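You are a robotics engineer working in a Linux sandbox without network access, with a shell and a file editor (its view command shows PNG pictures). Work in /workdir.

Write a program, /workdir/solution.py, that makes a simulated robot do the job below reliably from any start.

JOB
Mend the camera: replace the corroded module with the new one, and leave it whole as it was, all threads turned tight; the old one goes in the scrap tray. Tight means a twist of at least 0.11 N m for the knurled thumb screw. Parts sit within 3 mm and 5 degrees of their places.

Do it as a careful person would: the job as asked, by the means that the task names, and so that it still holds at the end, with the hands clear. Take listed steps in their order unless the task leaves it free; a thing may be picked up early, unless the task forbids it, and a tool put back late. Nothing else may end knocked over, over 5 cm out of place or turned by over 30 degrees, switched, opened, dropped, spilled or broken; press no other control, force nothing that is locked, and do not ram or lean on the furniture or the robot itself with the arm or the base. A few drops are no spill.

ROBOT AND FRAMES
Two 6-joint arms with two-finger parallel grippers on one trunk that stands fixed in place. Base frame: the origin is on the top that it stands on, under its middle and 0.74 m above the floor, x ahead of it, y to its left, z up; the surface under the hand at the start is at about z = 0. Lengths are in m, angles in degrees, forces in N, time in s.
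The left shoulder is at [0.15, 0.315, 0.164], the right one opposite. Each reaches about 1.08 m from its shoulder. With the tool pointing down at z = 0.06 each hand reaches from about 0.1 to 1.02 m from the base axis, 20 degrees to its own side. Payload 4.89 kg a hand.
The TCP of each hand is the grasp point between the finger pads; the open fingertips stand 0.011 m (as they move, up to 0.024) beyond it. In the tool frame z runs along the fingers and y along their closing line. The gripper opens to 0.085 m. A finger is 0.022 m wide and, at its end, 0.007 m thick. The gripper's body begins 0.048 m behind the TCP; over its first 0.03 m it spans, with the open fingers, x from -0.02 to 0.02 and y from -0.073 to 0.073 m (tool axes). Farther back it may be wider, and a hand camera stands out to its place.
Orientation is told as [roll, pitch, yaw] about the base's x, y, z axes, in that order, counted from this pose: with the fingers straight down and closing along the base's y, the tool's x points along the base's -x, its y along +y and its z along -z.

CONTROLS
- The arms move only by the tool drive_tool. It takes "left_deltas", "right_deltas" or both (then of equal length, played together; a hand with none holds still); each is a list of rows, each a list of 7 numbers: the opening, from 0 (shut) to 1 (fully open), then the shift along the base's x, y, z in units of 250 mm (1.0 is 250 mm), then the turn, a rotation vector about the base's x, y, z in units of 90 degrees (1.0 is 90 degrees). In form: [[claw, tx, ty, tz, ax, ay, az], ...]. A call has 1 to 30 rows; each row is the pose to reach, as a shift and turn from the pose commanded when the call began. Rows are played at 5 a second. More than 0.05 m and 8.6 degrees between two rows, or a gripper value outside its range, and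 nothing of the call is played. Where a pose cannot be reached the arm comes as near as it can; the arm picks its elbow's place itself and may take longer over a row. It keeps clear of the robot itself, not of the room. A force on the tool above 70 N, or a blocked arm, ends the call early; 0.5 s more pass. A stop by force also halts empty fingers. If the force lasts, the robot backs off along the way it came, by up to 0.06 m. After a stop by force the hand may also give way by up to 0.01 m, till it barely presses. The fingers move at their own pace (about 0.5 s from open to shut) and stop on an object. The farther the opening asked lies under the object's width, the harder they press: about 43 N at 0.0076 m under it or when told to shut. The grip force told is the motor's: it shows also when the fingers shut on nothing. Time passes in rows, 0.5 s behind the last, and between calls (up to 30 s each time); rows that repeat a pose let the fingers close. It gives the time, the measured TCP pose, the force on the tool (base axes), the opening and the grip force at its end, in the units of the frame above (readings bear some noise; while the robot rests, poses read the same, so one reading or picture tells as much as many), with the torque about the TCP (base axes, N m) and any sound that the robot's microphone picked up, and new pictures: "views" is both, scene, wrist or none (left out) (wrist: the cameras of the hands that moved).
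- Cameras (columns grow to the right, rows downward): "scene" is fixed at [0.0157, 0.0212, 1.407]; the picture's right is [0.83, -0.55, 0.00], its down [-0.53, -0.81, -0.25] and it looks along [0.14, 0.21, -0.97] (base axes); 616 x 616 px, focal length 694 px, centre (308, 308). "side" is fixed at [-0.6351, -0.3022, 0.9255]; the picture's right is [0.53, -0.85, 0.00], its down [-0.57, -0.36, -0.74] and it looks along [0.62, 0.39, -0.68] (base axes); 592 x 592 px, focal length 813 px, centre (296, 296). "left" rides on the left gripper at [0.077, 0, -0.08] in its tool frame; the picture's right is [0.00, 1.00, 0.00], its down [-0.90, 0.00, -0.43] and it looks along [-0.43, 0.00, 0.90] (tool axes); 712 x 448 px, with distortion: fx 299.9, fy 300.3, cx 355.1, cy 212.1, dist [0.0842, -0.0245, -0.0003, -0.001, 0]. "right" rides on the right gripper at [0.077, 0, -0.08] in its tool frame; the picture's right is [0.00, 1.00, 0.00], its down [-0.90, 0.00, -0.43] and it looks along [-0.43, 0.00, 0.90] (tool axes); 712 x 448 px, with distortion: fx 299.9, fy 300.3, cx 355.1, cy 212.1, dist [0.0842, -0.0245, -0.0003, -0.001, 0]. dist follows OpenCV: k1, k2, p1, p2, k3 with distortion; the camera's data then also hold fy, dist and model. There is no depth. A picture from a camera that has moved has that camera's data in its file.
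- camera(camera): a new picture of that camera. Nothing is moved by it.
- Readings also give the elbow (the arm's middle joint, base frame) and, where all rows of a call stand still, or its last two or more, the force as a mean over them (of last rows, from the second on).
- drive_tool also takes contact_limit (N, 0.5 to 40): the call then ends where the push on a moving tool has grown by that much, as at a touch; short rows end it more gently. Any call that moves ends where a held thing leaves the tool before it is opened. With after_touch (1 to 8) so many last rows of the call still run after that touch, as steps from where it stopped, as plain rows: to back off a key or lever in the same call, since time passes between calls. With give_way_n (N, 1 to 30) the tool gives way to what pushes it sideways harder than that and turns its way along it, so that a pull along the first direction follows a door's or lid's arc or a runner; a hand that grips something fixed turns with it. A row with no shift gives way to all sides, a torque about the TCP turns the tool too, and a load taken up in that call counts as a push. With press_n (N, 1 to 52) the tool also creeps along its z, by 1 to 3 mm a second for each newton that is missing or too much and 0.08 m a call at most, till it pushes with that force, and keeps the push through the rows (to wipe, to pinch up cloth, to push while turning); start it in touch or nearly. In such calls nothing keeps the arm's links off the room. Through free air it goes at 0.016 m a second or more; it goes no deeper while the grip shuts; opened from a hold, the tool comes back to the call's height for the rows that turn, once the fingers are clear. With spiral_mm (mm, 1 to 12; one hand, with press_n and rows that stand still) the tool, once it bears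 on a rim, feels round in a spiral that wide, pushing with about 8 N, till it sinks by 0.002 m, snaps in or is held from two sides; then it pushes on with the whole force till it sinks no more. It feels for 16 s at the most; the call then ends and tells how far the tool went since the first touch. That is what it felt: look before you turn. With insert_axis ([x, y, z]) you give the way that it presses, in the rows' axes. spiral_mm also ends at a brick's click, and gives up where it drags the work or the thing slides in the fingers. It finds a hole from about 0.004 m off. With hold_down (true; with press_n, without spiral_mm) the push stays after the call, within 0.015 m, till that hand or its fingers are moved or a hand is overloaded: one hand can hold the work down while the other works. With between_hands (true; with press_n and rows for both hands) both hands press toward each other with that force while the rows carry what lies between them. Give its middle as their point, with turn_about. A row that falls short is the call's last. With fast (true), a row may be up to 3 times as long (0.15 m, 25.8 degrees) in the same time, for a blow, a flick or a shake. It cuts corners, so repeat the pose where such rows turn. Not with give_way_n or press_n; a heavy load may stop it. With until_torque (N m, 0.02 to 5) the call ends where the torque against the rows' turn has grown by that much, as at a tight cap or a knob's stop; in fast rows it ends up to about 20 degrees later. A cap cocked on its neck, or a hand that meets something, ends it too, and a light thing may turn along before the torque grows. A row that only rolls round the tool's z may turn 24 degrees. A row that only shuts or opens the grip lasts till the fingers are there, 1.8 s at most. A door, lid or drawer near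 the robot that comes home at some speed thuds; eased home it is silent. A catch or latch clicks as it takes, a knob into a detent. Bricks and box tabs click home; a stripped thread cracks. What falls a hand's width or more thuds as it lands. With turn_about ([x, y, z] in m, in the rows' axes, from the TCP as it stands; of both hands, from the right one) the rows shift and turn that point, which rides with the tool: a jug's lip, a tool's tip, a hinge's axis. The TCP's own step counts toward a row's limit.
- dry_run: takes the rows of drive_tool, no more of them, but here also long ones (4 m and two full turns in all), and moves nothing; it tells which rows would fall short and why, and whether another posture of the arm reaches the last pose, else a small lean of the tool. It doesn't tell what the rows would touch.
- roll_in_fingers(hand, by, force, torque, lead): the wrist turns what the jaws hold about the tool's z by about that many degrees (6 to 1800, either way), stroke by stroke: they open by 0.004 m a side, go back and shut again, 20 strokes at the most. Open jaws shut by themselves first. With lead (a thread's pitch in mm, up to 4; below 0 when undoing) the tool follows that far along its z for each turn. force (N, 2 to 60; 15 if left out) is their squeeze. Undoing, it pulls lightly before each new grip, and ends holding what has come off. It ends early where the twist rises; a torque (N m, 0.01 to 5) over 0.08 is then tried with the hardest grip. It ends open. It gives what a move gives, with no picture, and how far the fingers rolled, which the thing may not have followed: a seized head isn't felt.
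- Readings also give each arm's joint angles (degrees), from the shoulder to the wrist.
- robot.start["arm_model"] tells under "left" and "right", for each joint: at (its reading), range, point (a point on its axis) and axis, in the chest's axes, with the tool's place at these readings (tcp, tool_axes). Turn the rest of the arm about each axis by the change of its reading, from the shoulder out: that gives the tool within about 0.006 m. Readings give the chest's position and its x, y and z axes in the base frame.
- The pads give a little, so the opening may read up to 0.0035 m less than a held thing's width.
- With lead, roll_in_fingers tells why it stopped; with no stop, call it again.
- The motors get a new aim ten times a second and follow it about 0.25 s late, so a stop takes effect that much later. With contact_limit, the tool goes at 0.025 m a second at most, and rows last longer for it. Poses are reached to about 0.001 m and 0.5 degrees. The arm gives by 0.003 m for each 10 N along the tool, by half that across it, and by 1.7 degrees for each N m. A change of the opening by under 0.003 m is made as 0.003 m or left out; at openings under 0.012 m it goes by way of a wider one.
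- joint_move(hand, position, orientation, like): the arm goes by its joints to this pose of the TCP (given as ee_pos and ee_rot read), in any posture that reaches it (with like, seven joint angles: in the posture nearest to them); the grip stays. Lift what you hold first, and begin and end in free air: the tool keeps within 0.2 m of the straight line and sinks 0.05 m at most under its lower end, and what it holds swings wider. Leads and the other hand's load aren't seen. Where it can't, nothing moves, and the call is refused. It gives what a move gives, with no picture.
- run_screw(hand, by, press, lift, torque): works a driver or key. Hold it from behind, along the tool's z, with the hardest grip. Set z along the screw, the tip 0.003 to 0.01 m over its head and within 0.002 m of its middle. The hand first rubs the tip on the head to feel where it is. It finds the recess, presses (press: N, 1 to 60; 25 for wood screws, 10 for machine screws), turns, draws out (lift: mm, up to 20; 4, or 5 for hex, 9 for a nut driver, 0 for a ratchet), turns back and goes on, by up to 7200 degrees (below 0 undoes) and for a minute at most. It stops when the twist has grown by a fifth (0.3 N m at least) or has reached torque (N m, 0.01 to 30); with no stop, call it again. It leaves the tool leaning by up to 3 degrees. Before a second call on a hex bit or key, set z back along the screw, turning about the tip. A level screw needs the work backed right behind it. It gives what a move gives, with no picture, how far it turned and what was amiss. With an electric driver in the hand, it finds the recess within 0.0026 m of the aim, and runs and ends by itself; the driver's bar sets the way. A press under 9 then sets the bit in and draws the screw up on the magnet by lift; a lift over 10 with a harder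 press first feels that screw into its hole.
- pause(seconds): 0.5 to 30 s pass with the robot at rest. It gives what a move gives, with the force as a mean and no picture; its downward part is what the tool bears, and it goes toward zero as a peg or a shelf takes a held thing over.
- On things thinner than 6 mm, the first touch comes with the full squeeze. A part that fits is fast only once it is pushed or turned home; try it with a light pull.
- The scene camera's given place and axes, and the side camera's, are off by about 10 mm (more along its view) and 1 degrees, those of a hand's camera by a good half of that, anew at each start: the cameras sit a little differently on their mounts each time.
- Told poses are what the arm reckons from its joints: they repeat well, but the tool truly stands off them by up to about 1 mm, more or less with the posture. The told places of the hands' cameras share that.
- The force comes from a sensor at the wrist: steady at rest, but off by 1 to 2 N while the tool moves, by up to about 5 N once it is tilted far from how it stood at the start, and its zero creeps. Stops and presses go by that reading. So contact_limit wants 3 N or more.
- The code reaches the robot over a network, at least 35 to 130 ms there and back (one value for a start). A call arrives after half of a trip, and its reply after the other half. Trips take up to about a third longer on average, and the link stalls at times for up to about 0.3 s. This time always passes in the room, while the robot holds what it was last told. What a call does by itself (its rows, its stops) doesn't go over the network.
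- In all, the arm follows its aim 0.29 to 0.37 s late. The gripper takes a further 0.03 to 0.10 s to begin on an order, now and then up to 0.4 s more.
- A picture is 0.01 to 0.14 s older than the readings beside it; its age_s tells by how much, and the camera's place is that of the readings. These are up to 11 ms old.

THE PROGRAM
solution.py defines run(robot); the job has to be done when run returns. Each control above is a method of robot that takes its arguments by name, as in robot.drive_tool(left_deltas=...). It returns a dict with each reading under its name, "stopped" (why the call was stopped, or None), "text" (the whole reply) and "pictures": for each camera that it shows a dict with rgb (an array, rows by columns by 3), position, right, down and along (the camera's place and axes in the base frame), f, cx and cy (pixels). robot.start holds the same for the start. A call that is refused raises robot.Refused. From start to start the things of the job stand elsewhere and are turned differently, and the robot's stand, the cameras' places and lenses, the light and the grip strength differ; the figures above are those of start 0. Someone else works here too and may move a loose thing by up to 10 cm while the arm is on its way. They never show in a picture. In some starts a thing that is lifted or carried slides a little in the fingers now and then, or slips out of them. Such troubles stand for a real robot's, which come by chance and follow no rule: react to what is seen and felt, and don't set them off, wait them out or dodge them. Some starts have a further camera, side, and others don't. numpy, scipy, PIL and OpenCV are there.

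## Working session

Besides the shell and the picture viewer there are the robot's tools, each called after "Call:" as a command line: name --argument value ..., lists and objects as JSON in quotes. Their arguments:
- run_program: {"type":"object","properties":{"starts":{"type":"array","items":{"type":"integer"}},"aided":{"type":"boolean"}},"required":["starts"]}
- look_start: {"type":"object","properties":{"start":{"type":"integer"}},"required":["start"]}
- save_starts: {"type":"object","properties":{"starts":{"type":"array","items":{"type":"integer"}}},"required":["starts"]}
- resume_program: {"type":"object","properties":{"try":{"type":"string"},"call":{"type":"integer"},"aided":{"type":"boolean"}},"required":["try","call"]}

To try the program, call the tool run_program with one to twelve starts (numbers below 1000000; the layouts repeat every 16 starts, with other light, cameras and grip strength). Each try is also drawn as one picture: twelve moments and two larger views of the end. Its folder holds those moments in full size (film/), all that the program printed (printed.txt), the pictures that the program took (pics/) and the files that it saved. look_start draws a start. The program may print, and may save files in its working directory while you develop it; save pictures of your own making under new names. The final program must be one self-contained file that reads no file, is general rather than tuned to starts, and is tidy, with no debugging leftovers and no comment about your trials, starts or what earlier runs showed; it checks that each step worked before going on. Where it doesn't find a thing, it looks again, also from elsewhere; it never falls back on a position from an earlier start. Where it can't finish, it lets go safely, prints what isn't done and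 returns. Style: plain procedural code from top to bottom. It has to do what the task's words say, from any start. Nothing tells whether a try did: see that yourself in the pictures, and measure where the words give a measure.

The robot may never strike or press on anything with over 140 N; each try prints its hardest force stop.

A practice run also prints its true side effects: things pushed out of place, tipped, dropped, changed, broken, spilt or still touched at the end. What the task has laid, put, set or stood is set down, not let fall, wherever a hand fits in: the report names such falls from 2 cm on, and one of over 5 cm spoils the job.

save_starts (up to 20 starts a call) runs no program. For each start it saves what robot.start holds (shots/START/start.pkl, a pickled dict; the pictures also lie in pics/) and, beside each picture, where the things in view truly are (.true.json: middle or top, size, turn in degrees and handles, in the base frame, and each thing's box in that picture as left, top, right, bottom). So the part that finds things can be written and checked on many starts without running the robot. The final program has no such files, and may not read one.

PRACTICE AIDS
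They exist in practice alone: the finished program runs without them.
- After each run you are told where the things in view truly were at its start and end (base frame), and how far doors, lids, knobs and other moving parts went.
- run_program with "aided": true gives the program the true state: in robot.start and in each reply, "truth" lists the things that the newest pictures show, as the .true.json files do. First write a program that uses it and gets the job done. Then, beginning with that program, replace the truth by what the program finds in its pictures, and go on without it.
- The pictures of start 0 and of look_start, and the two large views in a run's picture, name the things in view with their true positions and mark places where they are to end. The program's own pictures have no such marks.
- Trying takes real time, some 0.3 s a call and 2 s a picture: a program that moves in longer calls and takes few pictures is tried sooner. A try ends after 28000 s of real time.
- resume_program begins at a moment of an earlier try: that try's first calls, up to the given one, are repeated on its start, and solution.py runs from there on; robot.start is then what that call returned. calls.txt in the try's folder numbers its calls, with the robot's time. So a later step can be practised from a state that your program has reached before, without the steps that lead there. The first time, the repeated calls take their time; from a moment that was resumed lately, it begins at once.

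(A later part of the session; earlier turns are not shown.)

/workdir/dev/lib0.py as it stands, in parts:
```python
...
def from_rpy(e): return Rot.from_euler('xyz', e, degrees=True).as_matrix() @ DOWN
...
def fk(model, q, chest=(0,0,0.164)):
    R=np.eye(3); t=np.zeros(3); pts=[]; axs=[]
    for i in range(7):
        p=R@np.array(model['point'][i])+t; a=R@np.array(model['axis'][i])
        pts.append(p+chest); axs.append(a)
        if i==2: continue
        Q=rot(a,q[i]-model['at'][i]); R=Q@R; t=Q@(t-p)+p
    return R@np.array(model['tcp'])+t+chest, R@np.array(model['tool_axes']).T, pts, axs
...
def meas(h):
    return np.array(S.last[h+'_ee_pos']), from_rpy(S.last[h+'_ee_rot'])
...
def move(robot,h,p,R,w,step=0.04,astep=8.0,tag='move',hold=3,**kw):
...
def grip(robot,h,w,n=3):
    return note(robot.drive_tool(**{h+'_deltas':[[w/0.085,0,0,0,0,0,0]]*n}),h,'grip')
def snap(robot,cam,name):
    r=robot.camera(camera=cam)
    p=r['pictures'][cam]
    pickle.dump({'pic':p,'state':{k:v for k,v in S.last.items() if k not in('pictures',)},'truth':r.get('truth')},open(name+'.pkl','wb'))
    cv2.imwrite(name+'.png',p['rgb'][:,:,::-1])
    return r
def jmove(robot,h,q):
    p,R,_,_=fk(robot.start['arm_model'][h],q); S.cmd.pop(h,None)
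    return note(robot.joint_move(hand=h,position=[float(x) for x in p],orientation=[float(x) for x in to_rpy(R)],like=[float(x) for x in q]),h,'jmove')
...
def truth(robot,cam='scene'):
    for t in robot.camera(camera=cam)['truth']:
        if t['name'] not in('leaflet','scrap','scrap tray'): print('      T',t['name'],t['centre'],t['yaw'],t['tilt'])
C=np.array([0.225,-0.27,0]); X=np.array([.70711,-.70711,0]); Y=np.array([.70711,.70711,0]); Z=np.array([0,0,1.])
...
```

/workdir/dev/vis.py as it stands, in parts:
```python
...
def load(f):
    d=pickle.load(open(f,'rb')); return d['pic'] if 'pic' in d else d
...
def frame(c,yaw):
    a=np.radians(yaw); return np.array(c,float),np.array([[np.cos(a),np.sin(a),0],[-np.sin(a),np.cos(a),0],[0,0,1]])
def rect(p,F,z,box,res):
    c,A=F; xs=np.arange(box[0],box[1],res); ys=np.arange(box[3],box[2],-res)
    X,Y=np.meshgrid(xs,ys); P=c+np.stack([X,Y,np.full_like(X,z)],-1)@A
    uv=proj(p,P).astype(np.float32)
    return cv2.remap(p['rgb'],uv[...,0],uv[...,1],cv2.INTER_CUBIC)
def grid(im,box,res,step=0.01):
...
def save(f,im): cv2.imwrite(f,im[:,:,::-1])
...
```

Call:
run_program --starts '[15]'

```text
start 15: the program ran to its end; ended at 43 s after 345 calls; force stops 0; side effects: none; picture: runs/008_start15/film.png
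truly, at the start (base frame, m): infrared lamp ring middle [0.032, -0.15, 0.053], turned 90.0 degrees; lens shroud middle [0.032, -0.15, 0.046], turned 90.0 degrees; dome cover middle [0.032, -0.15, 0.062], turned 90.0 degrees; new module middle [-0.063, 0.101, 0.015], turned 125.0 degrees; knurled thumb screw middle [0.032, -0.212, 0.043], turned 90.0 degrees; knurled thumb screw middle [0.032, -0.088, 0.043], turned 90.0 degrees; corroded module middle [0.032, -0.15, 0.045], turned 90.0 degrees; scrap top [0.206, -0.02, 0.004], turned 63.0 degrees; scrap tray middle [0.206, -0.02, 0.013], turned 63.0 degrees
truly, at the end (base frame, m): infrared lamp ring middle [0.032, -0.15, 0.053], turned 90.0 degrees; lens shroud middle [0.032, -0.15, 0.046], turned 90.0 degrees; dome cover middle [0.032, -0.15, 0.062], turned 90.0 degrees; new module middle [-0.063, 0.101, 0.015], turned 125.0 degrees; knurled thumb screw middle [0.032, -0.212, 0.043], turned 90.0 degrees; knurled thumb screw middle [0.032, -0.088, 0.043], turned 90.0 degrees; corroded module middle [0.032, -0.15, 0.045], turned 90.0 degrees; scrap top [0.206, -0.02, 0.004], turned 63.0 degrees; scrap tray middle [0.206, -0.02, 0.013], turned 63.0 degrees
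 pose from here)
[-0.11 -0.19  0.03] 74 0.06 left hand would fall short: row 4, 5, 6, 7, 8, 9, 10, 11, 12, 13, 14, 15, 16, 17, 18, 19, 20 (row 4: the arm would meet the robot's body; short by 0.004 m and 0.0 degrees; no clear posture reaches the last pose from here)
[ 0.21 -0.26  0.15] -37 0.06 left hand would fall short: row 11, 12, 13, 14, 15, 16, 17, 18, 19, 20 (row 11: the arm would meet the other arm; short by 0.009 m and 0.0 degrees; no clear posture reaches the last pose from here)
[-0.02  0.22  0.05] -199 0.06 left hand would fall short: row 2, 15, 16, 17, 18, 19, 20 (row 2: the arm would meet the robot's body; short by 0.018 m and 0.0 degrees; no clear posture reaches the last pose from here)
[0.05 0.21 0.07] 19 0.026 left hand would fall short: row 2, 16, 17, 18, 19, 20 (row 2: the arm would meet the robot's body; short by 0.034 m and 0.0 degrees; no clear posture reaches the last pose from here)
[ 0.26 -0.5   0.03] -38 0.06 left hand would fall short: row 1, 2, 3, 4, 5, 6, 7, 8, 9, 10, 11, 12, 13, 14, 15, 16, 17, 18, 19, 20 (row 1: joint 3 at its end (1 is at the shoulder); short by 0.111 m and 12.0 degrees; no clear posture reaches the last pose from here)
[ 0.13 -0.18  0.07] -192 0.026 left hand would fall short: row 16, 17, 18, 19, 20 (row 16: the arm would meet the robot's body; short by 0.006 m and 0.0 degrees; no clear posture reaches the last pose from here)
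[-0.02 -0.22  0.03] -6 0.06 left hand would fall short: row 6, 7, 8, 9, 10, 11, 12, 13, 14, 15, 16, 17, 18, 19, 20 (row 6: the arm would meet the robot's body; short by 0.006 m and 0.0 degrees; no clear posture reaches the last pose from here)
[ 0.21 -0.26  0.1 ] 99 0.026 left hand would fall short: row 11, 12, 13, 14, 15, 16, 17, 18, 19, 20 (row 11: the arm would meet the other arm; short by 0.007 m and 0.0 degrees; no clear posture reaches the last pose from here)
[-0.06  0.21  0.05] -5 0.06 left hand would fall short: row 15, 16, 17, 18, 19, 20 (row 15: the arm would meet the robot's body; short by 0.006 m and 0.0 degrees; no clear posture reaches the last pose from here)
[0.18 0.13 0.1 ] -159 0.026 left hand would fall short: row 18, 19, 20 (row 18: the arm would meet the robot's body; short by 0.006 m and 0.0 degrees; no clear posture reaches the last pose from here)
[ 0.15 -0.22  0.15] -107 0.06 left hand would fall short: row 14, 15, 16, 17, 18, 19, 20 (row 14: the arm would meet the other arm; short by 0.011 m and 0.0 degrees; no clear posture reaches the last pose from here)
```

```bash
cd /workdir/dev; python3 -c "
from vis import *
r='../runs/008_start15/'
def vr(f,o,u,box,res):
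    F=(np.array(o,float),np.array([u,[0,0,1],np.cross(u,[0,0,1])],float))
    im=rect(load(r+f+'.pkl'),F,0,box,res); return grid((255*(im/255.)**0.6).astype(np.uint8),box,res,0.02)
box=(-.14,.14,-.04,.32); res=0.0006
a=np.hstack([vr('g0',[.55,-.25,.25],[1,0,0],box,res),vr('g1',[.55,-.25,.25],[1,0,0],box,res),vr('g2',[.55,-.25,.25],[1,0,0],box,res)])
box=(-.14,.14,-.02,.28)
u=[0.5,-.866,0]
b=np.hstack([vr('g3',[0,0,0],[0,1,0],box,res),vr('g4',[0,0,0],u,box,res)])
p=load('../runs/007_start15/m0.pkl')
c=rect(p,frame([0,0,0],0),0.1,(-.14,.14,-.15,.15),res); c=grid((255*(c/255.)**0.6).astype(np.uint8),(-.14,.14,-.15,.15),res,0.02)
save('/tmp/a.png',np.vstack([a,np.hstack([b,c[:len(b)]])]))
"
```

```text
Traceback (most recent call last):
  File "<string>", line 14, in <module>
    save('/tmp/a.png',np.vstack([a,np.hstack([b,c[:len(b)]])]))
                                   ~~~~~~~~~^^^^^^^^^^^^^^^^
ValueError: all the input array dimensions except for the concatenation axis must match exactly, but along dimension 0, the array at index 0 has size 501 and the array at index 1 has size 500
```

View /tmp/a.png

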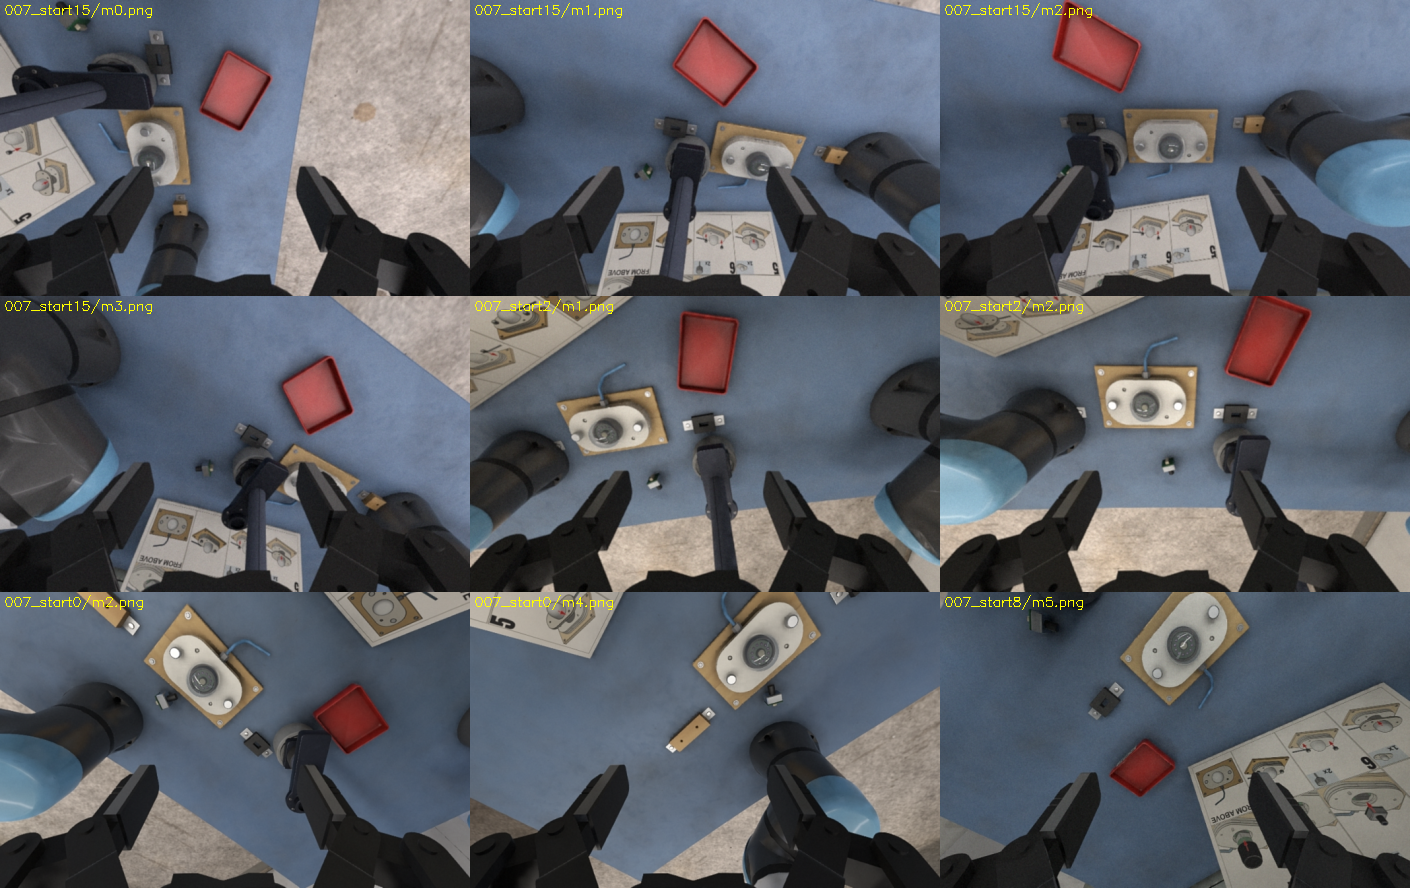

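```bash
cd /workdir/dev; python3 -c "
from vis import *
r='../runs/008_start15/'
def vr(f,o,u,box,res):
    F=(np.array(o,float),np.array([u,[0,0,1],np.cross(u,[0,0,1])],float))
    im=rect(load(r+f+'.pkl'),F,0,box,res); return grid((255*(im/255.)**0.6).astype(np.uint8),box,res,0.02)
box=(-.14,.14,-.04,.26); res=0.0006
a=np.hstack([vr('g0',[.55,-.25,.25],[1,0,0],box,res),vr('g1',[.55,-.25,.25],[1,0,0],box,res),vr('g2',[.55,-.25,.25],[1,0,0],box,res)])
box=(-.14,.14,-.02,.28)
u=[0.5,-.866,0]
b=np.hstack([vr('g3',[0,0,0],[0,1,0],box,res),vr('g4',[0,0,0],u,box,res)])
p=load('../runs/007_start15/m0.pkl')
c=rect(p,frame([0,0,0],0),0.1,(-.14,.14,-.15,.15),res); c=grid((255*(c/255.)**0.6).astype(np.uint8),(-.14,.14,-.15,.15),res,0.02)
save('/tmp/a.png',np.vstack([a,np.hstack([b[:500],c[:500]])]))
"
```

```text
(no output)
```

View /tmp/a.png

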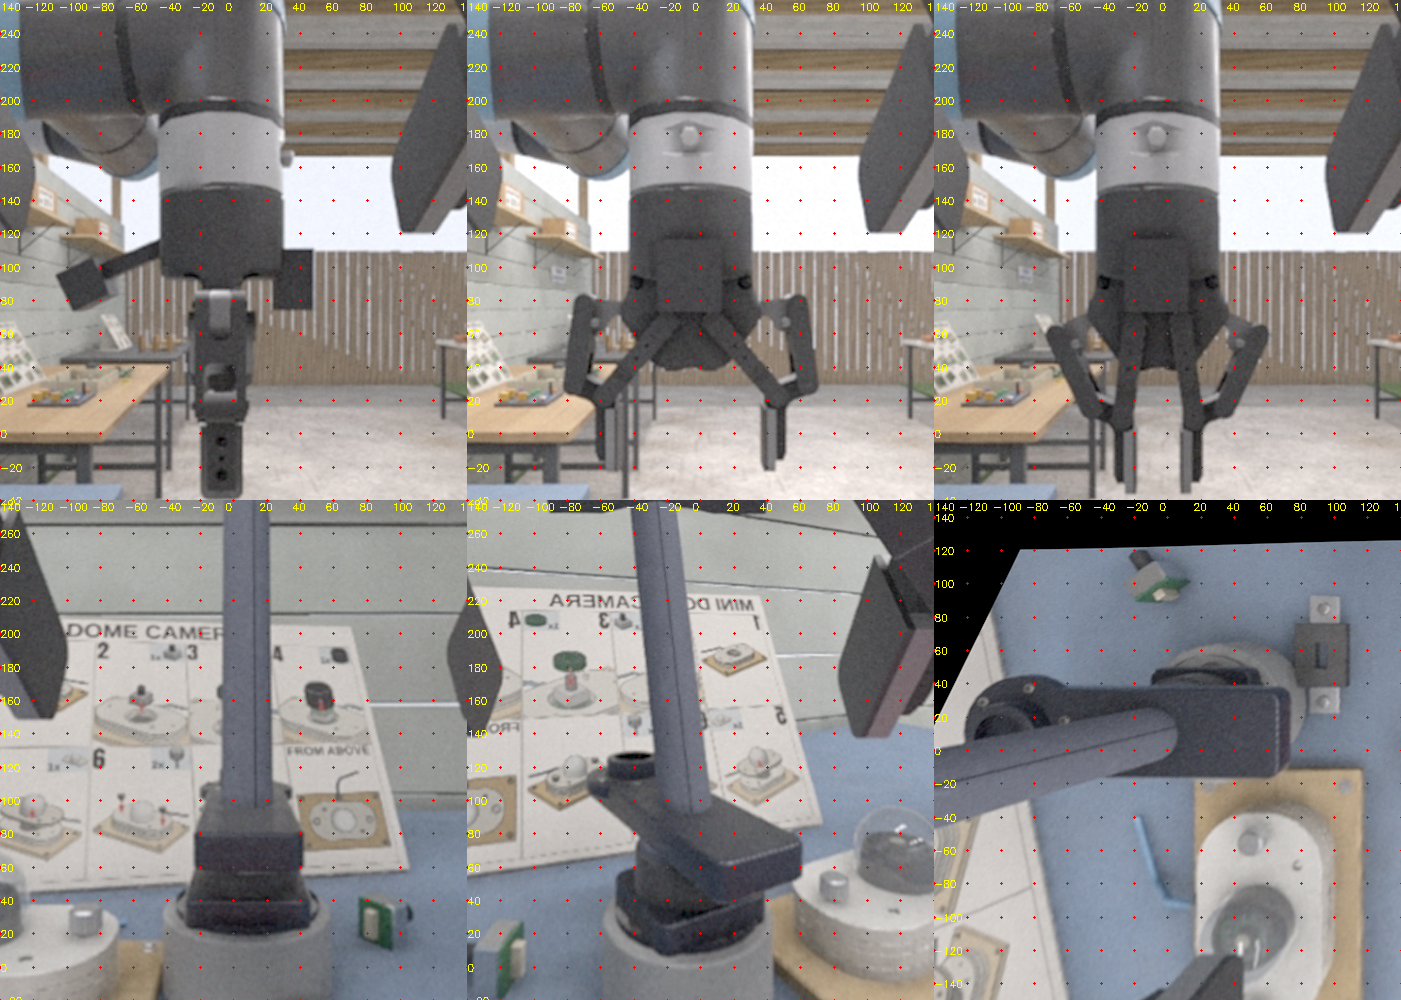

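```bash
cd /workdir/dev; cat > kin.py <<'EOF'
import numpy as np
from scipy.spatial.transform import Rotation as Rot
UP=np.array([0.,0.,1.])
DOWN = np.diag([-1.0, 1.0, -1.0])
def rz(a): return Rot.from_euler('z', a, degrees=True).as_matrix()
def rot(axis, a): return Rot.from_rotvec(np.asarray(axis,float)/np.linalg.norm(axis)*np.radians(a)).as_matrix()
def down(yaw, lean=0.0): return rz(yaw) @ rot([0,1,0], -lean) @ DOWN
def tip(w): return 0.011+np.sqrt(0.057**2-(w/2-0.0055)**2)-0.0434
SIDE={'left':1,'right':-1}
BASE={'left':np.array([0.06,0.42,0.164]),'right':np.array([0.06,-0.42,0.164])}
UPPER,FORE,OFFS,SHOULDER,W1,W2,W3=0.425,0.392,0.134,0.138,0.127,0.1,0.242
def wrap(a): return (a+180)%360-180
def ik(h,p,R,flip=1):
    s=SIDE[h]; M=np.diag([1,s,1]); b=M@BASE[h]; p=M@p; z=M@R[:,2]; x=M@R[:,0]
    W=p-W3*z; d=W-b; r=np.hypot(d[0],d[1])
    if r<OFFS+0.01: return None
    a=np.arctan2(d[1],d[0])+np.arcsin(OFFS/r)
    er=np.array([np.cos(a),np.sin(a),0]); el=np.array([np.sin(a),-np.cos(a),0])
    n=np.cross(el,z); sn=np.linalg.norm(n)
    if sn<0.2: return None
    n=flip*n/sn
    P5=W-W2*n; P4=P5-W1*el
    u,v=(P4-b)@er,(P4-b)[2]; L=np.hypot(u,v)
    c=(L*L-UPPER**2-FORE**2)/(2*UPPER*FORE)
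    if abs(c)>1: return None
    q4=np.arccos(c); q2=np.arctan2(u,v)-np.arctan2(FORE*np.sin(q4),UPPER+FORE*np.cos(q4))
    E=b+UPPER*(np.sin(q2)*er+np.cos(q2)*UP)
    q5=q2+q4-np.arctan2(n@er,n[2])+np.pi/2
    q6=np.arctan2(np.cross(el,z)@n,el@z)
    q7=np.arctan2(-x@np.cross(n,z),-x@n)
    q=np.degrees([-a,q2,0,q4,q5,q6,q7]); q[4]=(q[4]+70)%360-70; q[0]=wrap(q[0])
    return q,[M@k for k in (b,E,P4,P5,W,el,n,z)]
def beads(a,b,r,step=0.02):
    n=int(np.linalg.norm(b-a)/step)+2
    return np.c_[np.linspace(a,b,n),np.full(n,r)]
def links(J):
    b,E,P4,P5,W,el,n,z=J
    return [beads(b-0.1*UP,b+0.01*UP,0.062),beads(b,b+0.15*el,0.062),beads(b+SHOULDER*el,E+SHOULDER*el,0.054),beads(E+0.15*el,E,0.062),
            beads(E,P4,0.042),beads(P4-0.015*el,P5,0.045),beads(P5-0.015*n,W,0.045),beads(W-0.015*z,W+0.11*z,0.041)]
def hand(w):
    t=tip(w); y=w/2; B=[]
    for s in (-1,1):
        for x in (-0.0075,0,0.0075):
            B+=[(x,s*(y+0.0035),t-0.0035-k*0.006,0.004+0.0005*k) for k in range(6)]
        for x in (-0.008,0.008):
            B+=[(x,s*(y+0.013+(0.05-y*0.7-0.013+0.008)*k),t-0.046+(-0.07-t+0.046)*k,0.013) for k in (0,.33,.66,1)]
    B+=[(0,y,z,0.022) for y in (-0.025,0,0.025) for z in (-0.068,-0.088)]
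    B+=[(0,0,-0.115,0.039),(-0.038,0,-0.088,0.022),(-0.038,0,-0.106,0.022),(0.083,0,-0.094,0.02),(0.055,0,-0.108,0.01)]
    return np.array(B)
def body(h,p,R,w,flip=1):
    k=ik(h,p,R,flip)
    if k is None: return None
    H=hand(w); H=np.c_[H[:,:3]@R.T+p,H[:,3]]
    return k[0],links(k[1])+[H]
def box_d(P,c,half):
    d=np.abs(P-c)-half; return np.linalg.norm(np.maximum(d,0),axis=1)+np.minimum(d.max(1),0)
def seg_d(P,a,b):
    a=np.array(a);b=np.array(b); t=np.clip((P-a)@(b-a)/((b-a)@(b-a)),0,1); return np.linalg.norm(P-a-t[:,None]*(b-a),axis=1)
def cyl_d(P,c,r,top):
    return box_d(np.c_[np.hypot(P[:,0]-c[0],P[:,1]-c[1]),P[:,2]],0,np.array([r,top]))
EOF
cat > k1.py <<'EOF'
from kin import *
import pickle,re
from lib0 import from_rpy
for s in (0,1,8):
    d=pickle.load(open(f'../shots/{s}/start.pkl','rb'))
    for h in SIDE: print(np.round(ik(h,np.array(d[h+'_ee_pos']),from_rpy(d[h+'_ee_rot']))[0],1),d[h+'_joint angles'])
for f in('g0','g3','g4'):
    d=pickle.load(open(f'../runs/008_start15/{f}.pkl','rb'))['state']; h='left'
    print(np.round(ik(h,np.array(d[h+'_ee_pos']),from_rpy(d[h+'_ee_rot']))[0],1),d[h+'_joint angles'])
out,st=pickle.load(open('../runs/008_start15/dry.pkl','rb'))
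oth=np.vstack(body('right',np.array(st['right_ee_pos']),from_rpy(st['right_ee_rot']),0.085)[1])
D=[]
for pts,yaw,w,t in out:
    m=re.search(r'short: row ([\d, ]+) \(row (\d+): ([^;]*); short by ([\d.]+)',t)
    if not m: continue
    k=int(m[2])-1
    if k<2 or 'meet' not in m[3]: continue
    u=pts[k-1]-pts[k]; u/=np.linalg.norm(u); p=pts[k]+u*float(m[4])
    b=body('left',p,down(yaw),w)
    if b is None: continue
    D.append((m[3],p,yaw,w,b[1]))
pickle.dump((D,oth),open('dry_lim.pkl','wb'))
for kind in ('body','other'):
    rows=[]
    for why,p,yaw,w,L in D:
        if kind not in why: continue
        best=(9,)
        for i,B in enumerate(L):
            if i<4: continue
            P=B[:,:3]
            if kind=='body': ds=dict(base=cyl_d(P,(0,0),0.05,0.045),plate=box_d(P,[-0.035,0,0.088],[0.095,0.028,0.014]),post=seg_d(P,[-0.015,0,0.1],[-0.2,0,0.8])-0.016)
            else: ds=dict(arm=(np.linalg.norm(P[:,None]-oth[None,:,:3],axis=2)-oth[:,3]).min(1),foot=cyl_d(P,BASE['right'],0.076,0.03))
            for n,d in ds.items():
                d=d-B[:,3]; j=d.argmin()
                if d[j]<best[0]: best=(d[j],n,i if i<8 else ('cam' if j>=len(B)-2 else 'box' if j>=len(B)-4 else 'body' if j>=len(B)-11 else 'link' if B[j,3]>0.012 else 'pad'))
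        rows.append(best)
    for key in sorted({(r[1],str(r[2])) for r in rows}):
        v=np.array([r[0] for r in rows if (r[1],str(r[2]))==key])*1000
        print(kind,key,len(v),np.round(np.percentile(v,[0,25,50,75,100])))
EOF
python3 k1.py
```

```text
[-40.8  -8.2   0.  101.7  93.5  90.  -40.7] [-40.7, -8.2, 0.0, 101.7, 93.6, 90.0, -40.7]
[40.5  7.1  0.  83.  90.  90.  40.5] [40.5, 7.1, 0.0, 83.0, 90.1, 90.0, 40.5]
[41.4  8.2  0.  83.2 91.5 89.9 41.4] [41.5, 8.2, 0.0, 83.2, 91.5, 90.0, 41.5]
[-73.2 -10.1   0.   98.4  88.3  90.  -73.2] [-73.2, -10.1, 0.0, 98.4, 88.3, 90.0, -73.2]
[39.7 20.1  0.  67.9 88.1 89.9 39.7] [39.7, 20.2, 0.0, 67.9, 88.0, 89.9, 39.7]
[ 0.4 14.6  0.  84.4 99.  90.   0.4] [0.4, 14.6, 0.0, 84.4, 99.0, 90.0, 0.4]
[ 13.5  11.9   0.  101.6 140.   28.4 -60.4] [13.5, 11.9, 0.0, 101.6, 140.1, 28.4, -60.3]
[  35.3   16.7    0.   100.6   67.8   61.4 -157.8] [35.3, 16.7, 0.0, 100.6, 67.8, 61.4, -157.8]
[  21.5  -18.5    0.   130.3   79.7   56.2 -138.2] [21.5, -18.5, 0.0, 130.3, 79.7, 56.3, -138.3]
body ('base', 'pad') 5 [-5. -4. -3.  2.  4.]
body ('plate', '6') 1 [199. 199. 199. 199. 199.]
body ('plate', 'body') 13 [-20. -17. -12.  -6.  -4.]
body ('plate', 'box') 1 [-6. -6. -6. -6. -6.]
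body ('plate', 'cam') 3 [2. 2. 2. 2. 2.]
body ('plate', 'link') 44 [-24. -18. -13.  -4.   9.]
body ('plate', 'pad') 21 [-16. -16. -15.  -1.   7.]
body ('post', '4') 3 [213. 217. 222. 222. 223.]
body ('post', '6') 49 [ -2.   2.   7.  20. 142.]
body ('post', 'box') 8 [ 1. 13. 15. 16. 19.]
body ('post', 'cam') 30 [-14.  -1.   9.  14.  16.]
body ('post', 'link') 23 [-14.  -5.   4.   9.  16.]
other ('arm', 'box') 19 [ 6. 11. 13. 15. 20.]
other ('arm', 'cam') 24 [-0. 10. 12. 15. 24.]
other ('arm', 'link') 28 [-6.  3.  6. 11. 17.]
```

```bash
cd /workdir/dev; cat > k2.py <<'EOF'
from kin import *
import pickle
from scipy.optimize import least_squares
D,oth=pickle.load(open('dry_lim.pkl','rb'))
D=[d for d in D if 'body' in d[0]]
S=[np.vstack(d[4][4:]) for d in D]
def parts(v,P): return [cyl_d(P,(v[0],0),v[1],v[2]),box_d(P,[v[3],0,v[4]],[v[5],v[6],v[7]]),seg_d(P,[v[8],0,0.1],[v[9],0,0.8])-v[10]]
def res(v): return np.array([(np.min(parts(v,B[:,:3]),0)-B[:,3]).min()-0.012 for B in S])
v0=np.array([0,.05,.045,-.035,.088,.095,.028,.014,-.015,-.2,.016])
s=least_squares(lambda v:np.r_[res(v),(v-v0)*0.02],v0,loss='cauchy',f_scale=0.004)
print(np.round(s.x,3)); r=res(s.x); print(np.round(np.percentile(r,[0,5,25,50,75,90,95,100])*1000))
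for d,e in zip(D,r):
    if abs(e)>0.02: print(np.round(d[1],3),round(d[2]),d[3],round(e*1000),np.round(ik('left',d[1],down(d[2]))[0]))
EOF
python3 k2.py
```

```text
[ 0.004  0.031  0.056 -0.041  0.07   0.089 -0.009 -0.014 -0.006 -0.154
  0.006]
[-12.  -8.  -3.   0.   3.   7.   9. 200.]
[ 0.152 -0.328  0.07 ] -83 0.026 188 [ 73.  42.   0.  73. 115.  90. -10.]
[ 0.027 -0.264  0.03 ] 27 0.026 96 [ 81.  37.   0.  89. 126.  90. 109.]
[ 0.035 -0.263  0.03 ] 19 0.026 97 [ 81.  37.   0.  90. 126.  90. 100.]
[ 0.034 -0.288  0.05 ] -46 0.026 123 [ 81.  38.   0.  84. 122.  90.  35.]
[ 0.16  -0.301  0.03 ] -16 0.026 188 [ 71.  42.   0.  80. 122.  90.  56.]
[ 0.206 -0.381  0.03 ] -69 0.06 200 [ 70.  53.   0.  59. 112.  90.   2.]
[ 0.175 -0.33   0.05 ] -84 0.026 198 [ 71.  44.   0.  73. 117.  90. -13.]
[ 0.037 -0.293  0.1  ] -132 0.06 131 [ 81.  35.   0.  80. 115.  90. -51.]
```

```bash
cd /workdir/dev; cat > k3.py <<'EOF'
from kin import *
import pickle,json
from lib0 import fk
def layout(s):
    d=pickle.load(open(f'../shots/{s}/start.pkl','rb')); T={}
    for c in d['pictures']:
        for t in json.load(open(f'../shots/{s}/pics/000_{c}.true.json'))['things']: T[t['name']]=t
    if 'leaflet' not in T: T['leaflet']=dict(centre=[-0.31,-0.02,0],yaw=105)
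    return d,T
def leaf_d(P,c,yaw):
    L=(P-[c[0],c[1],0])@rz(yaw)
    f=(L[:,1]+0.0965)*-0.892+L[:,2]*0.451; b=(L[:,1]-0.0965)*0.976+L[:,2]*0.219
    d=np.maximum(np.maximum(f,b),L[:,2]-0.265); e=np.abs(L[:,0])-0.21
    return np.where((d>0)&(e>0),np.hypot(d,e),np.maximum(d,e))
RANGE=np.array([[-170,170],[-95,112],[-1,1],[2,164],[-66,273],[-170,170],[-175,175]])
def clear(h,p,R,w,T,oth,flip=1):
    b=body(h,p,R,w,flip)
    if b is None or (b[0]<RANGE[:,0]+2).any() or (b[0]>RANGE[:,1]-2).any(): return -1,'reach'
    L=b[1]; B=np.vstack(L[2:]); P=B[:,:3]; o='left' if h=='right' else 'right'
    F=np.vstack(L[5:]); F2=np.vstack(L[7:]);
    pair=lambda A,C:(np.linalg.norm(A[:,None,:3]-C[None,:,:3],axis=2)-A[:,3:]-C[:,3]).min()
    ds=dict(base=(cyl_d(P,(0,0),0.05,0.045)-B[:,3]).min()-.003,plate=(box_d(P,[-0.035,0,0.088],[0.095,0.028,0.014])-B[:,3]).min(),post=(seg_d(P,[-0.006,0,0.1],[-0.16,0,0.8])-0.016-B[:,3]).min()-.006,
      foot=min((cyl_d(F[:,:3],BASE[k],0.076,0.1)-F[:,3]).min() for k in BASE)-.008,other=pair(B,oth)-0.012,leaf=(leaf_d(P,T['leaflet']['centre'],T['leaflet']['yaw'])-B[:,3]).min()-0.01,
      self=min(pair(F,np.vstack(L[:3])),pair(L[8],L[4]))-0.012)
    k=min(ds,key=ds.get); return ds[k],k
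def spans(v,ys):
    out=[];a=None
    for y,ok in zip(list(ys)+[999],list(v)+[False]):
        if ok and a is None: a=y
        if not ok and a is not None: out.append((int(a),int(last))); a=None
        last=y
    return out
if __name__=='__main__':
  for s in range(16):
    d,T=layout(s); c=np.array(T['dome cover']['centre'])*[1,1,0]; yaw=T['dome cover']['yaw']
    far='left' if c[1]<0 else 'right'; near='right' if c[1]<0 else 'left'
    print('== start',s,far)
    for h,o,flip in ((far,near,1),(near,far,1),(near,far,-1)):
        if h==near and s not in(0,1,2,8,15): continue
        p,R,_,_=fk(d['arm_model'][o],[125,-30,0,25,0,90,0]); b,E=BASE[o],None
        _,_,pts,ax=fk(d['arm_model'][o],[125,-30,0,25,0,90,0]); el=(pts[1]-b)/.138
        oth=np.vstack(links([b,pts[3],pts[4],pts[5],pts[6]-0.1*R[:,2],el,(pts[6]-0.1*R[:,2]-pts[5])/.1,R[:,2]]))
        ys=np.arange(-180,180,15); out=[]
        for name,x,z,w in(('s+',.062,.07,.026),('s-',-.062,.07,.026),('c',0,.062,.074)):
            v=[clear(h,c+rz(yaw)@[x,0,z],down(yaw+y),w,T,oth,flip) for y in ys]
            out.append(f"{name} {spans([a[0]>0 for a in v],ys)} {max(v)[0]*1000:.0f}{max(v)[1]}")
        v=[clear(h,np.array(T['scrap']['top'])+[0,0,.03],down(y),.045,T,oth,flip) for y in ys]; out.append(f"tray {max(v)[0]*1000:.0f}{max(v)[1]}")
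        m=T['new module']; v=max(clear(h,np.array(m['centre'])+[0,0,.015],down(m['yaw']+y),.042,T,oth,flip) for y in(0,180)); 
        v2=max((clear(h,np.array(m['centre'])+[0,0,.015],down(m['yaw']+y,l),.042,T,oth,flip),l) for y in(0,180) for l in(-30,-15,15,30,45)); out.append(f"mod {v[0]*1000:.0f}{v[1]} / {v2[0][0]*1000:.0f}{v2[0][1]}@{v2[1]}")
        v=[clear(h,c+[0,0,.06],down(yaw+y,-25),.042,T,oth,flip) for y in(0,180)]; out.append('tilt '+' '.join(f'{a[0]*1000:.0f}{a[1]}' for a in v))
        print('  ',h[0],flip,' | '.join(out))
EOF
python3 k3.py
```

```text
== start 0 right
   r 1 s+ [] -1000reach | s- [] -1000reach | c [] -1000reach | tray -1000reach | mod -1000reach / -1000reach@45 | tilt -1000reach -1000reach
   l 1 s+ [] -1000reach | s- [] -1000reach | c [] -1000reach | tray -1000reach | mod -1000reach / -1000reach@45 | tilt -1000reach -1000reach
   l -1 s+ [] -1000reach | s- [] -1000reach | c [] -1000reach | tray -1000reach | mod -1000reach / -1000reach@45 | tilt -1000reach -1000reach
== start 1 left
   l 1 s+ [] -1000reach | s- [] -1000reach | c [] -1000reach | tray -1000reach | mod -1000reach / -1000reach@45 | tilt -1000reach -1000reach
   r 1 s+ [] -1000reach | s- [] -1000reach | c [] -1000reach | tray -1000reach | mod -1000reach / -1000reach@45 | tilt -1000reach -1000reach
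   r -1 s+ [] -1000reach | s- [] -1000reach | c [] -1000reach | tray -1000reach | mod -1000reach / -1000reach@45 | tilt -1000reach -1000reach
== start 2 right
   r 1 s+ [] -1000reach | s- [] -1000reach | c [] -1000reach | tray -1000reach | mod -1000reach / -1000reach@45 | tilt -1000reach -1000reach
   l 1 s+ [] -1000reach | s- [] -1000reach | c [] -1000reach | tray -1000reach | mod -1000reach / -1000reach@45 | tilt -1000reach -1000reach
   l -1 s+ [] -1000reach | s- [] -1000reach | c [] -1000reach | tray -1000reach | mod -1000reach / -1000reach@45 | tilt -1000reach -1000reach
== start 3 left
   l 1 s+ [] -1000reach | s- [] -1000reach | c [] -1000reach | tray -1000reach | mod -1000reach / -1000reach@45 | tilt -1000reach -1000reach
== start 4 left
   l 1 s+ [] -1000reach | s- [] -1000reach | c [] -1000reach | tray -1000reach | mod -1000reach / -1000reach@45 | tilt -1000reach -1000reach
== start 5 left
   l 1 s+ [] -1000reach | s- [] -1000reach | c [] -1000reach | tray -1000reach | mod -1000reach / -1000reach@45 | tilt -1000reach -1000reach
== start 6 left
   l 1 s+ [] -1000reach | s- [] -1000reach | c [] -1000reach | tray -1000reach | mod -1000reach / -1000reach@45 | tilt -1000reach -1000reach
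== start 7 left
   l 1 s+ [] -1000reach | s- [] -1000reach | c [] -1000reach | tray -1000reach | mod -1000reach / -1000reach@45 | tilt -1000reach -1000reach
== start 8 left
   l 1 s+ [] -1000reach | s- [] -1000reach | c [] -1000reach | tray -1000reach | mod -1000reach / -1000reach@45 | tilt -1000reach -1000reach
   r 1 s+ [] -1000reach | s- [] -1000reach | c [] -1000reach | tray -1000reach | mod -1000reach / -1000reach@45 | tilt -1000reach -1000reach
   r -1 s+ [] -1000reach | s- [] -1000reach | c [] -1000reach | tray -1000reach | mod -1000reach / -1000reach@45 | tilt -1000reach -1000reach
== start 9 left
   l 1 s+ [] -1000reach | s- [] -1000reach | c [] -1000reach | tray -1000reach | mod -1000reach / -1000reach@45 | tilt -1000reach -1000reach
== start 10 left
   l 1 s+ [] -1000reach | s- [] -1000reach | c [] -1000reach | tray -1000reach | mod -1000reach / -1000reach@45 | tilt -1000reach -1000reach
== start 11 right
   r 1 s+ [] -1000reach | s- [] -1000reach | c [] -1000reach | tray -1000reach | mod -1000reach / -1000reach@45 | tilt -1000reach -1000reach
== start 12 right
   r 1 s+ [] -1000reach | s- [] -1000reach | c [] -1000reach | tray -1000reach | mod -1000reach / -1000reach@45 | tilt -1000reach -1000reach
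== start 13 right
   r 1 s+ [] -1000reach | s- [] -1000reach | c [] -1000reach | tray -1000reach | mod -1000reach / -1000reach@45 | tilt -1000reach -1000reach
== start 14 left
   l 1 s+ [] -1000reach | s- [] -1000reach | c [] -1000reach | tray -1000reach | mod -1000reach / -1000reach@45 | tilt -1000reach -1000reach
== start 15 left
   l 1 s+ [] -1000reach | s- [] -1000reach | c [] -1000reach | tray -1000reach | mod -1000reach / -1000reach@45 | tilt -1000reach -1000reach
   r 1 s+ [] -1000reach | s- [] -1000reach | c [] -1000reach | tray -1000reach | mod -1000reach / -1000reach@45 | tilt -1000reach -1000reach
   r -1 s+ [] -1000reach | s- [] -1000reach | c [] -1000reach | tray -1000reach | mod -1000reach / -1000reach@45 | tilt -1000reach -1000reach
```

```bash
cd /workdir/dev; sed -i 's/\[-95,112\],\[-1,1\]/[-95,112],[-9,9]/' k3.py; time python3 k3.py
```

```text
== start 0 right
   r 1 s+ [(-180, 15), (45, 165)] 65post | s- [(-180, 0), (30, 165)] 96foot | c [(-180, 15), (45, 165)] 105foot | tray 34plate | mod 7foot / 44foot@30 | tilt 22post 72foot
   l 1 s+ [(-180, -105), (-75, 165)] 59self | s- [(-180, -75), (-45, 165)] 33self | c [(-180, -90), (-60, 165)] 35self | tray 7post | mod -1000reach / 44foot@30 | tilt 55self -1self
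   l -1 s+ [(-180, 75), (105, 165)] 92plate | s- [(-180, 105), (135, 165)] 51self | c [(-180, 90), (120, 165)] 71self | tray 33leaf | mod -57self / 44foot@30 | tilt 77self -1self
== start 1 left
   l 1 s+ [(-180, 150)] 81post | s- [(-180, 165)] 101other | c [(-180, 150)] 89post | tray -1000reach | mod 73leaf / 79post@15 | tilt 69foot 66foot
   r 1 s+ [(-180, 165)] 38self | s- [(-180, 165)] 35self | c [(-180, -150), (-120, 165)] 25self | tray 107leaf | mod 54self / 122self@45 | tilt 14self 10self
   r -1 s+ [(-180, 165)] 65self | s- [(-180, 165)] 59self | c [(-180, 30), (60, 165)] 49self | tray 105leaf | mod 107self / 118self@30 | tilt 14self 56self
== start 2 right
   r 1 s+ [(-180, -30), (0, 165)] 65post | s- [(-180, -30), (0, 0), (45, 165)] 43other | c [(-180, -30), (0, 165)] 92post | tray 104plate | mod -25post / 53base@45 | tilt 45post 47other
   l 1 s+ [(-180, -150), (-120, 165)] 71self | s- [] -23self | c [(-180, -150), (-120, 165)] 28self | tray 100leaf | mod 46self / 46plate@-15 | tilt 71self -1000reach
   l -1 s+ [(-180, 30), (60, 165)] 88plate | s- [] -23self | c [(-180, 30), (60, 165)] 57self | tray 97leaf | mod -25post / 46post@-15 | tilt 88leaf -1000reach
== start 3 left
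   l 1 s+ [(-180, 150)] 73leaf | s- [(-180, 165)] 78leaf | c [(-180, 150)] 72leaf | tray -69leaf | mod -26foot / -6foot@45 | tilt 69foot 49leaf
== start 4 left
   l 1 s+ [(-180, 150)] 81post | s- [(-180, 165)] 101other | c [(-180, 150)] 89post | tray 22leaf | mod 31leaf / 65leaf@30 | tilt 69foot 66foot
== start 5 left
   l 1 s+ [(-180, 150)] 80post | s- [(-180, 150)] 93post | c [(-180, 150)] 82post | tray -1000reach | mod -1000reach / -31other@-15 | tilt 82post 65foot
== start 6 left
   l 1 s+ [(-180, 150)] 80post | s- [(-180, 150)] 93post | c [(-180, 150)] 81post | tray -1000reach | mod -1000reach / 16post@-15 | tilt 58leaf 65foot
== start 7 left
   l 1 s+ [(-180, 150)] 81post | s- [(-180, 165)] 101other | c [(-180, 150)] 89post | tray 32leaf | mod -27foot / -19foot@15 | tilt 69foot 66foot
== start 8 left
   l 1 s+ [(-180, 150)] 88post | s- [(-180, 135), (165, 165)] 105self | c [(-180, 165)] 96other | tray 6leaf | mod -39other / -21foot@45 | tilt 64foot 65post
   r 1 s+ [(-180, -150), (-120, 165)] 32self | s- [(-180, -120), (-90, 165)] 43self | c [(-180, -135), (-105, 165)] 27self | tray 80leaf | mod -1000reach / -1000reach@45 | tilt 7self 34self
   r -1 s+ [(-180, 30), (60, 165)] 51self | s- [(-180, 60), (90, 165)] 77self | c [(-180, 45), (75, 165)] 54self | tray 80leaf | mod -1000reach / -21foot@45 | tilt 7self 69self
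== start 9 left
   l 1 s+ [(-180, 150)] 81post | s- [(-180, 165)] 101other | c [(-180, 150)] 89post | tray -13leaf | mod 4leaf / 40leaf@30 | tilt 69foot 66foot
== start 10 left
   l 1 s+ [(-180, 150)] 61leaf | s- [(-180, 165)] 74leaf | c [(-180, 150)] 64leaf | tray -22leaf | mod 21foot / 9foot@-15 | tilt 61leaf 48leaf
== start 11 right
   r 1 s+ [(-180, 165)] 101other | s- [(-180, 0), (30, 165)] 81post | c [(-180, 0), (30, 165)] 89post | tray 70plate | mod 3plate / 31base@45 | tilt 66foot 69foot
== start 12 right
   r 1 s+ [(-180, 165)] 101other | s- [(-180, 0), (30, 165)] 81post | c [(-180, 0), (30, 165)] 89post | tray 37plate | mod 5foot / -2foot@15 | tilt 66foot 69foot
== start 13 right
   r 1 s+ [(-180, 165)] 101other | s- [(-180, 0), (30, 165)] 81post | c [(-180, 0), (30, 165)] 89post | tray 41plate | mod 15foot / 35post@15 | tilt 66foot 69foot
== start 14 left
   l 1 s+ [(-180, 150)] 88post | s- [(-180, 135), (165, 165)] 105self | c [(-180, 165)] 96other | tray 53leaf | mod 49foot / 52foot@-15 | tilt 64foot 65post
== start 15 left
   l 1 s+ [] -4post | s- [(-180, 0), (30, 165)] 50post | c [(-180, 0), (30, 165)] 3post | tray 93plate | mod 17plate / 34self@30 | tilt -10post 78base
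   r 1 s+ [(-180, -180), (-120, 150)] 25base | s- [(-180, -75), (15, 135), (165, 165)] 26self | c [(-180, 135), (165, 165)] 55self | tray 93plate | mod -63post / 15post@30 | tilt 22post -1000reach
   r -1 s+ [(-180, -180), (-120, -30), (0, 165)] 25base | s- [(-180, -75), (15, 165)] 33self | c [(-180, -45), (-15, 165)] 67post | tray 93plate | mod 17plate / -15post@-15 | tilt 16post 15self
real	0m3.490s
user	0m3.612s
sys	0m0.047s
```

```bash
cd /workdir/dev; cat > e8.py <<'EOF'
def mpose(c,lens,upv,R,s,z):
    return c+s*lens+z*upv-tip(0.03)*R[:,2]
def run(robot):
    S.last=robot.start
    h='left'
    # stand the old one on its plug
    move(robot,h,B(0.13,-0.1,0.09),down(-45),0.022)
    move(robot,h,B(0.13,-0.1,0.045),down(-45),0.022)
    move(robot,h,B(0.13,-0.1,0.033),down(-45),0.022,contact_limit=4,step=0.002)
    grip(robot,h,0.045); move(robot,h,B(0.13,-0.1,0.12),down(-45),0.045); truth(robot,h)
    c=np.array([0.3502,-0.3693,0.015]); lens=rz(146)[:,0]
    move(robot,h,B(0.15,0.0,0.14),down(-130),0.04)
    R=down(-214,-45); p=mpose(c,lens,Z,R,-0.005,-0.005)
    move(robot,h,p+[0,0,0.1],down(-214),0.04)
    move(robot,h,p+[0,0,0.1],R,0.04)
    move(robot,h,p-0.03*R[:,2],R,0.04); snap(robot,h,'n0')
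    move(robot,h,p,R,0.04,contact_limit=4); snap(robot,h,'n1')
    grip(robot,h,0.02,3)
    move(robot,h,p+[0,0,0.12],R,0.02); snap(robot,h,'n2'); truth(robot,h)
    move(robot,h,p+[0,0,0.12],down(-214,0),0.02)
    move(robot,h,B(0,0,0.15),down(-130,0),0.02)
    move(robot,h,B(0,0,0.15),down(-45,0),0.02)
    R=down(-45,45); p=mpose(B(0.0002,-0.0005,0.045),Z,-X,R,-0.005,-0.005)
    move(robot,h,p+[0,0,0.06],R,0.02); truth(robot,h)
    move(robot,h,p+[0,0,0.012],R,0.02); snap(robot,h,'n3'); truth(robot,h)
    for k in range(12):
        r=move(robot,h,p+[0,0,0.009-0.0015*k],R,0.02,hold=1)
        if r['left_force'][2]>40 or 'click' in r['text']: break
    truth(robot,h); snap(robot,h,'n4')
    move(robot,h,meas(h)[0],R,0.02); grip(robot,h,0.045); truth(robot,h)
    move(robot,h,p+[0,0,0.07],R,0.045)
    move(robot,h,B(0.03,0,0.12),down(-45),0.085); snap(robot,h,'n5'); truth(robot,h)
EOF
cat lib0.py e8.py > ../solution.py
```

```text
(no output)
```

Call:
resume_program --try "006_start1" --call 102 --aided true

```text
start 1: the program ran to its end; ended at 347 s after 38 calls; force stops 0; side effects: none; picture: runs/009_start1/film.png
truly, at the start (base frame, m): infrared lamp ring middle [0.225, -0.27, 0.053], turned -45.0 degrees; lens shroud middle [0.225, -0.27, 0.046], turned -45.0 degrees; dome cover middle [0.225, -0.27, 0.062], turned -45.0 degrees; new module middle [0.35, -0.369, 0.015], turned 146.0 degrees; knurled thumb screw middle [0.181, -0.226, 0.043], turned -45.0 degrees; knurled thumb screw middle [0.269, -0.314, 0.043], turned -45.0 degrees; corroded module middle [0.225, -0.27, 0.045], turned -45.0 degrees; scrap top [0.53, -0.409, 0.004], turned -83.0 degrees; leaflet middle [0.457, -0.058, 0.133], turned -44.0 degrees
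truly, at the end (base frame, m): infrared lamp ring middle [0.225, -0.27, 0.053], turned -45.0 degrees; lens shroud middle [0.137, -0.318, 0.018], turned -52.0 degrees; dome cover middle [0.375, -0.381, 0.034], turned 146.0 degrees; new module middle [0.372, -0.381, 0.015], turned 141.0 degrees; knurled thumb screw middle [0.035, -0.127, 0.021], turned -45.0 degrees; knurled thumb screw middle [0.071, -0.163, 0.021], turned -45.0 degrees; corroded module middle [0.225, -0.27, 0.045], turned -45.0 degrees; scrap top [0.53, -0.409, 0.004], turned -83.0 degrees; leaflet middle [0.457, -0.058, 0.133], turned -44.0 degrees; scrap tray middle [0.53, -0.409, 0.013], turned -83.0 degrees
0.271, 0.053] -45.0 0
      T lens shroud [0.225, -0.27, 0.046] -45.0 0
      T dome cover [0.375, -0.381, 0.034] 146.0 9
      T new module [0.372, -0.381, 0.015] 141.0 90
      T knurled thumb screw [0.035, -0.127, 0.021] -45.0 1
      T knurled thumb screw [0.071, -0.163, 0.021] -45.0 0
      T corroded module [0.225, -0.27, 0.045] -45.0 0
move t 335.2 [0.2162, -0.2614, 0.0821] [-0.4, -46.9, -44.8] F [-1.9, 6.8, 34.0] T [-0.33, -0.7, 0.04] w 0.0203 gf 1.4 q7 19.9 
move t 336.4 [0.2162, -0.2614, 0.0821] [-0.4, -47.0, -44.8] F [-2.1, 6.5, 36.0] T [-0.31, -0.76, 0.11] w 0.0203 gf 2.2 q7 19.9 
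move t 337.6 [0.2161, -0.2614, 0.082] [-0.4, -47.2, -44.7] F [-2.2, 7.0, 39.6] T [-0.33, -0.81, 0.11] w 0.0203 gf 1.6 q7 19.9 
move t 338.7 [0.2161, -0.2613, 0.082] [-0.4, -47.3, -44.7] F [-2.0, 7.2, 41.8] T [-0.34, -0.79, 0.1] w 0.0203 gf 2.0 q7 19.9 
      T infrared lamp ring [0.225, -0.271, 0.053] -45.0 0
      T lens shroud [0.225, -0.27, 0.046] -45.0 0
      T dome cover [0.375, -0.381, 0.034] 146.0 9
      T new module [0.372, -0.381, 0.015] 141.0 90
      T knurled thumb screw [0.035, -0.127, 0.021] -45.0 1
      T knurled thumb screw [0.071, -0.163, 0.021] -45.0 0
      T corroded module [0.225, -0.27, 0.045] -45.0 0
move t 340.4 [0.2165, -0.2611, 0.0826] [-0.2, -45.6, -45.1] F [-0.2, -2.1, 2.2] T [-0.26, -0.43, 0.07] w 0.02 gf 0.1 q7 20.0 
grip t 342.4 [0.2166, -0.2613, 0.0827] [-0.2, -45.7, -45.1] F [-1.6, 0.5, -3.4] T [-0.3, -0.43, 0.06] w 0.0439 gf 0.1 q7 19.9 
      T infrared lamp ring [0.225, -0.27, 0.053] -45.0 0
      T lens shroud [0.224, -0.269, 0.048] -44.0 4
      T dome cover [0.375, -0.381, 0.034] 146.0 9
      T new module [0.372, -0.381, 0.015] 141.0 90
      T knurled thumb screw [0.035, -0.127, 0.021] -45.0 1
      T knurled thumb screw [0.071, -0.163, 0.021] -45.0 0
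      T corroded module [0.225, -0.27, 0.045] -45.0 0
move t 344.2 [0.2167, -0.261, 0.1259] [-0.5, -45.3, -44.9] F [-1.5, 0.2, -3.9] T [-0.28, -0.43, 0.07] w 0.0437 gf 0.0 q7 20.1 
move t 346.8 [0.2467, -0.2905, 0.119] [-0.3, -0.4, -45.0] F [0.3, 0.5, 0.0] T [-0.08, 0.05, 0.0] w 0.0853 gf 0.0 q7 19.7 
      T infrared lamp ring [0.225, -0.27, 0.053] -45.0 0
      T lens shroud [0.137, -0.318, 0.018] -52.0 180
      T dome cover [0.375, -0.381, 0.034] 146.0 9
      T new module [0.372, -0.381, 0.015] 141.0 90
      T knurled thumb screw [0.035, -0.127, 0.021] -45.0 1
      T knurled thumb screw [0.071, -0.163, 0.021] -45.0 0
      T corroded module [0.225, -0.27, 0.045] -45.0 0
```

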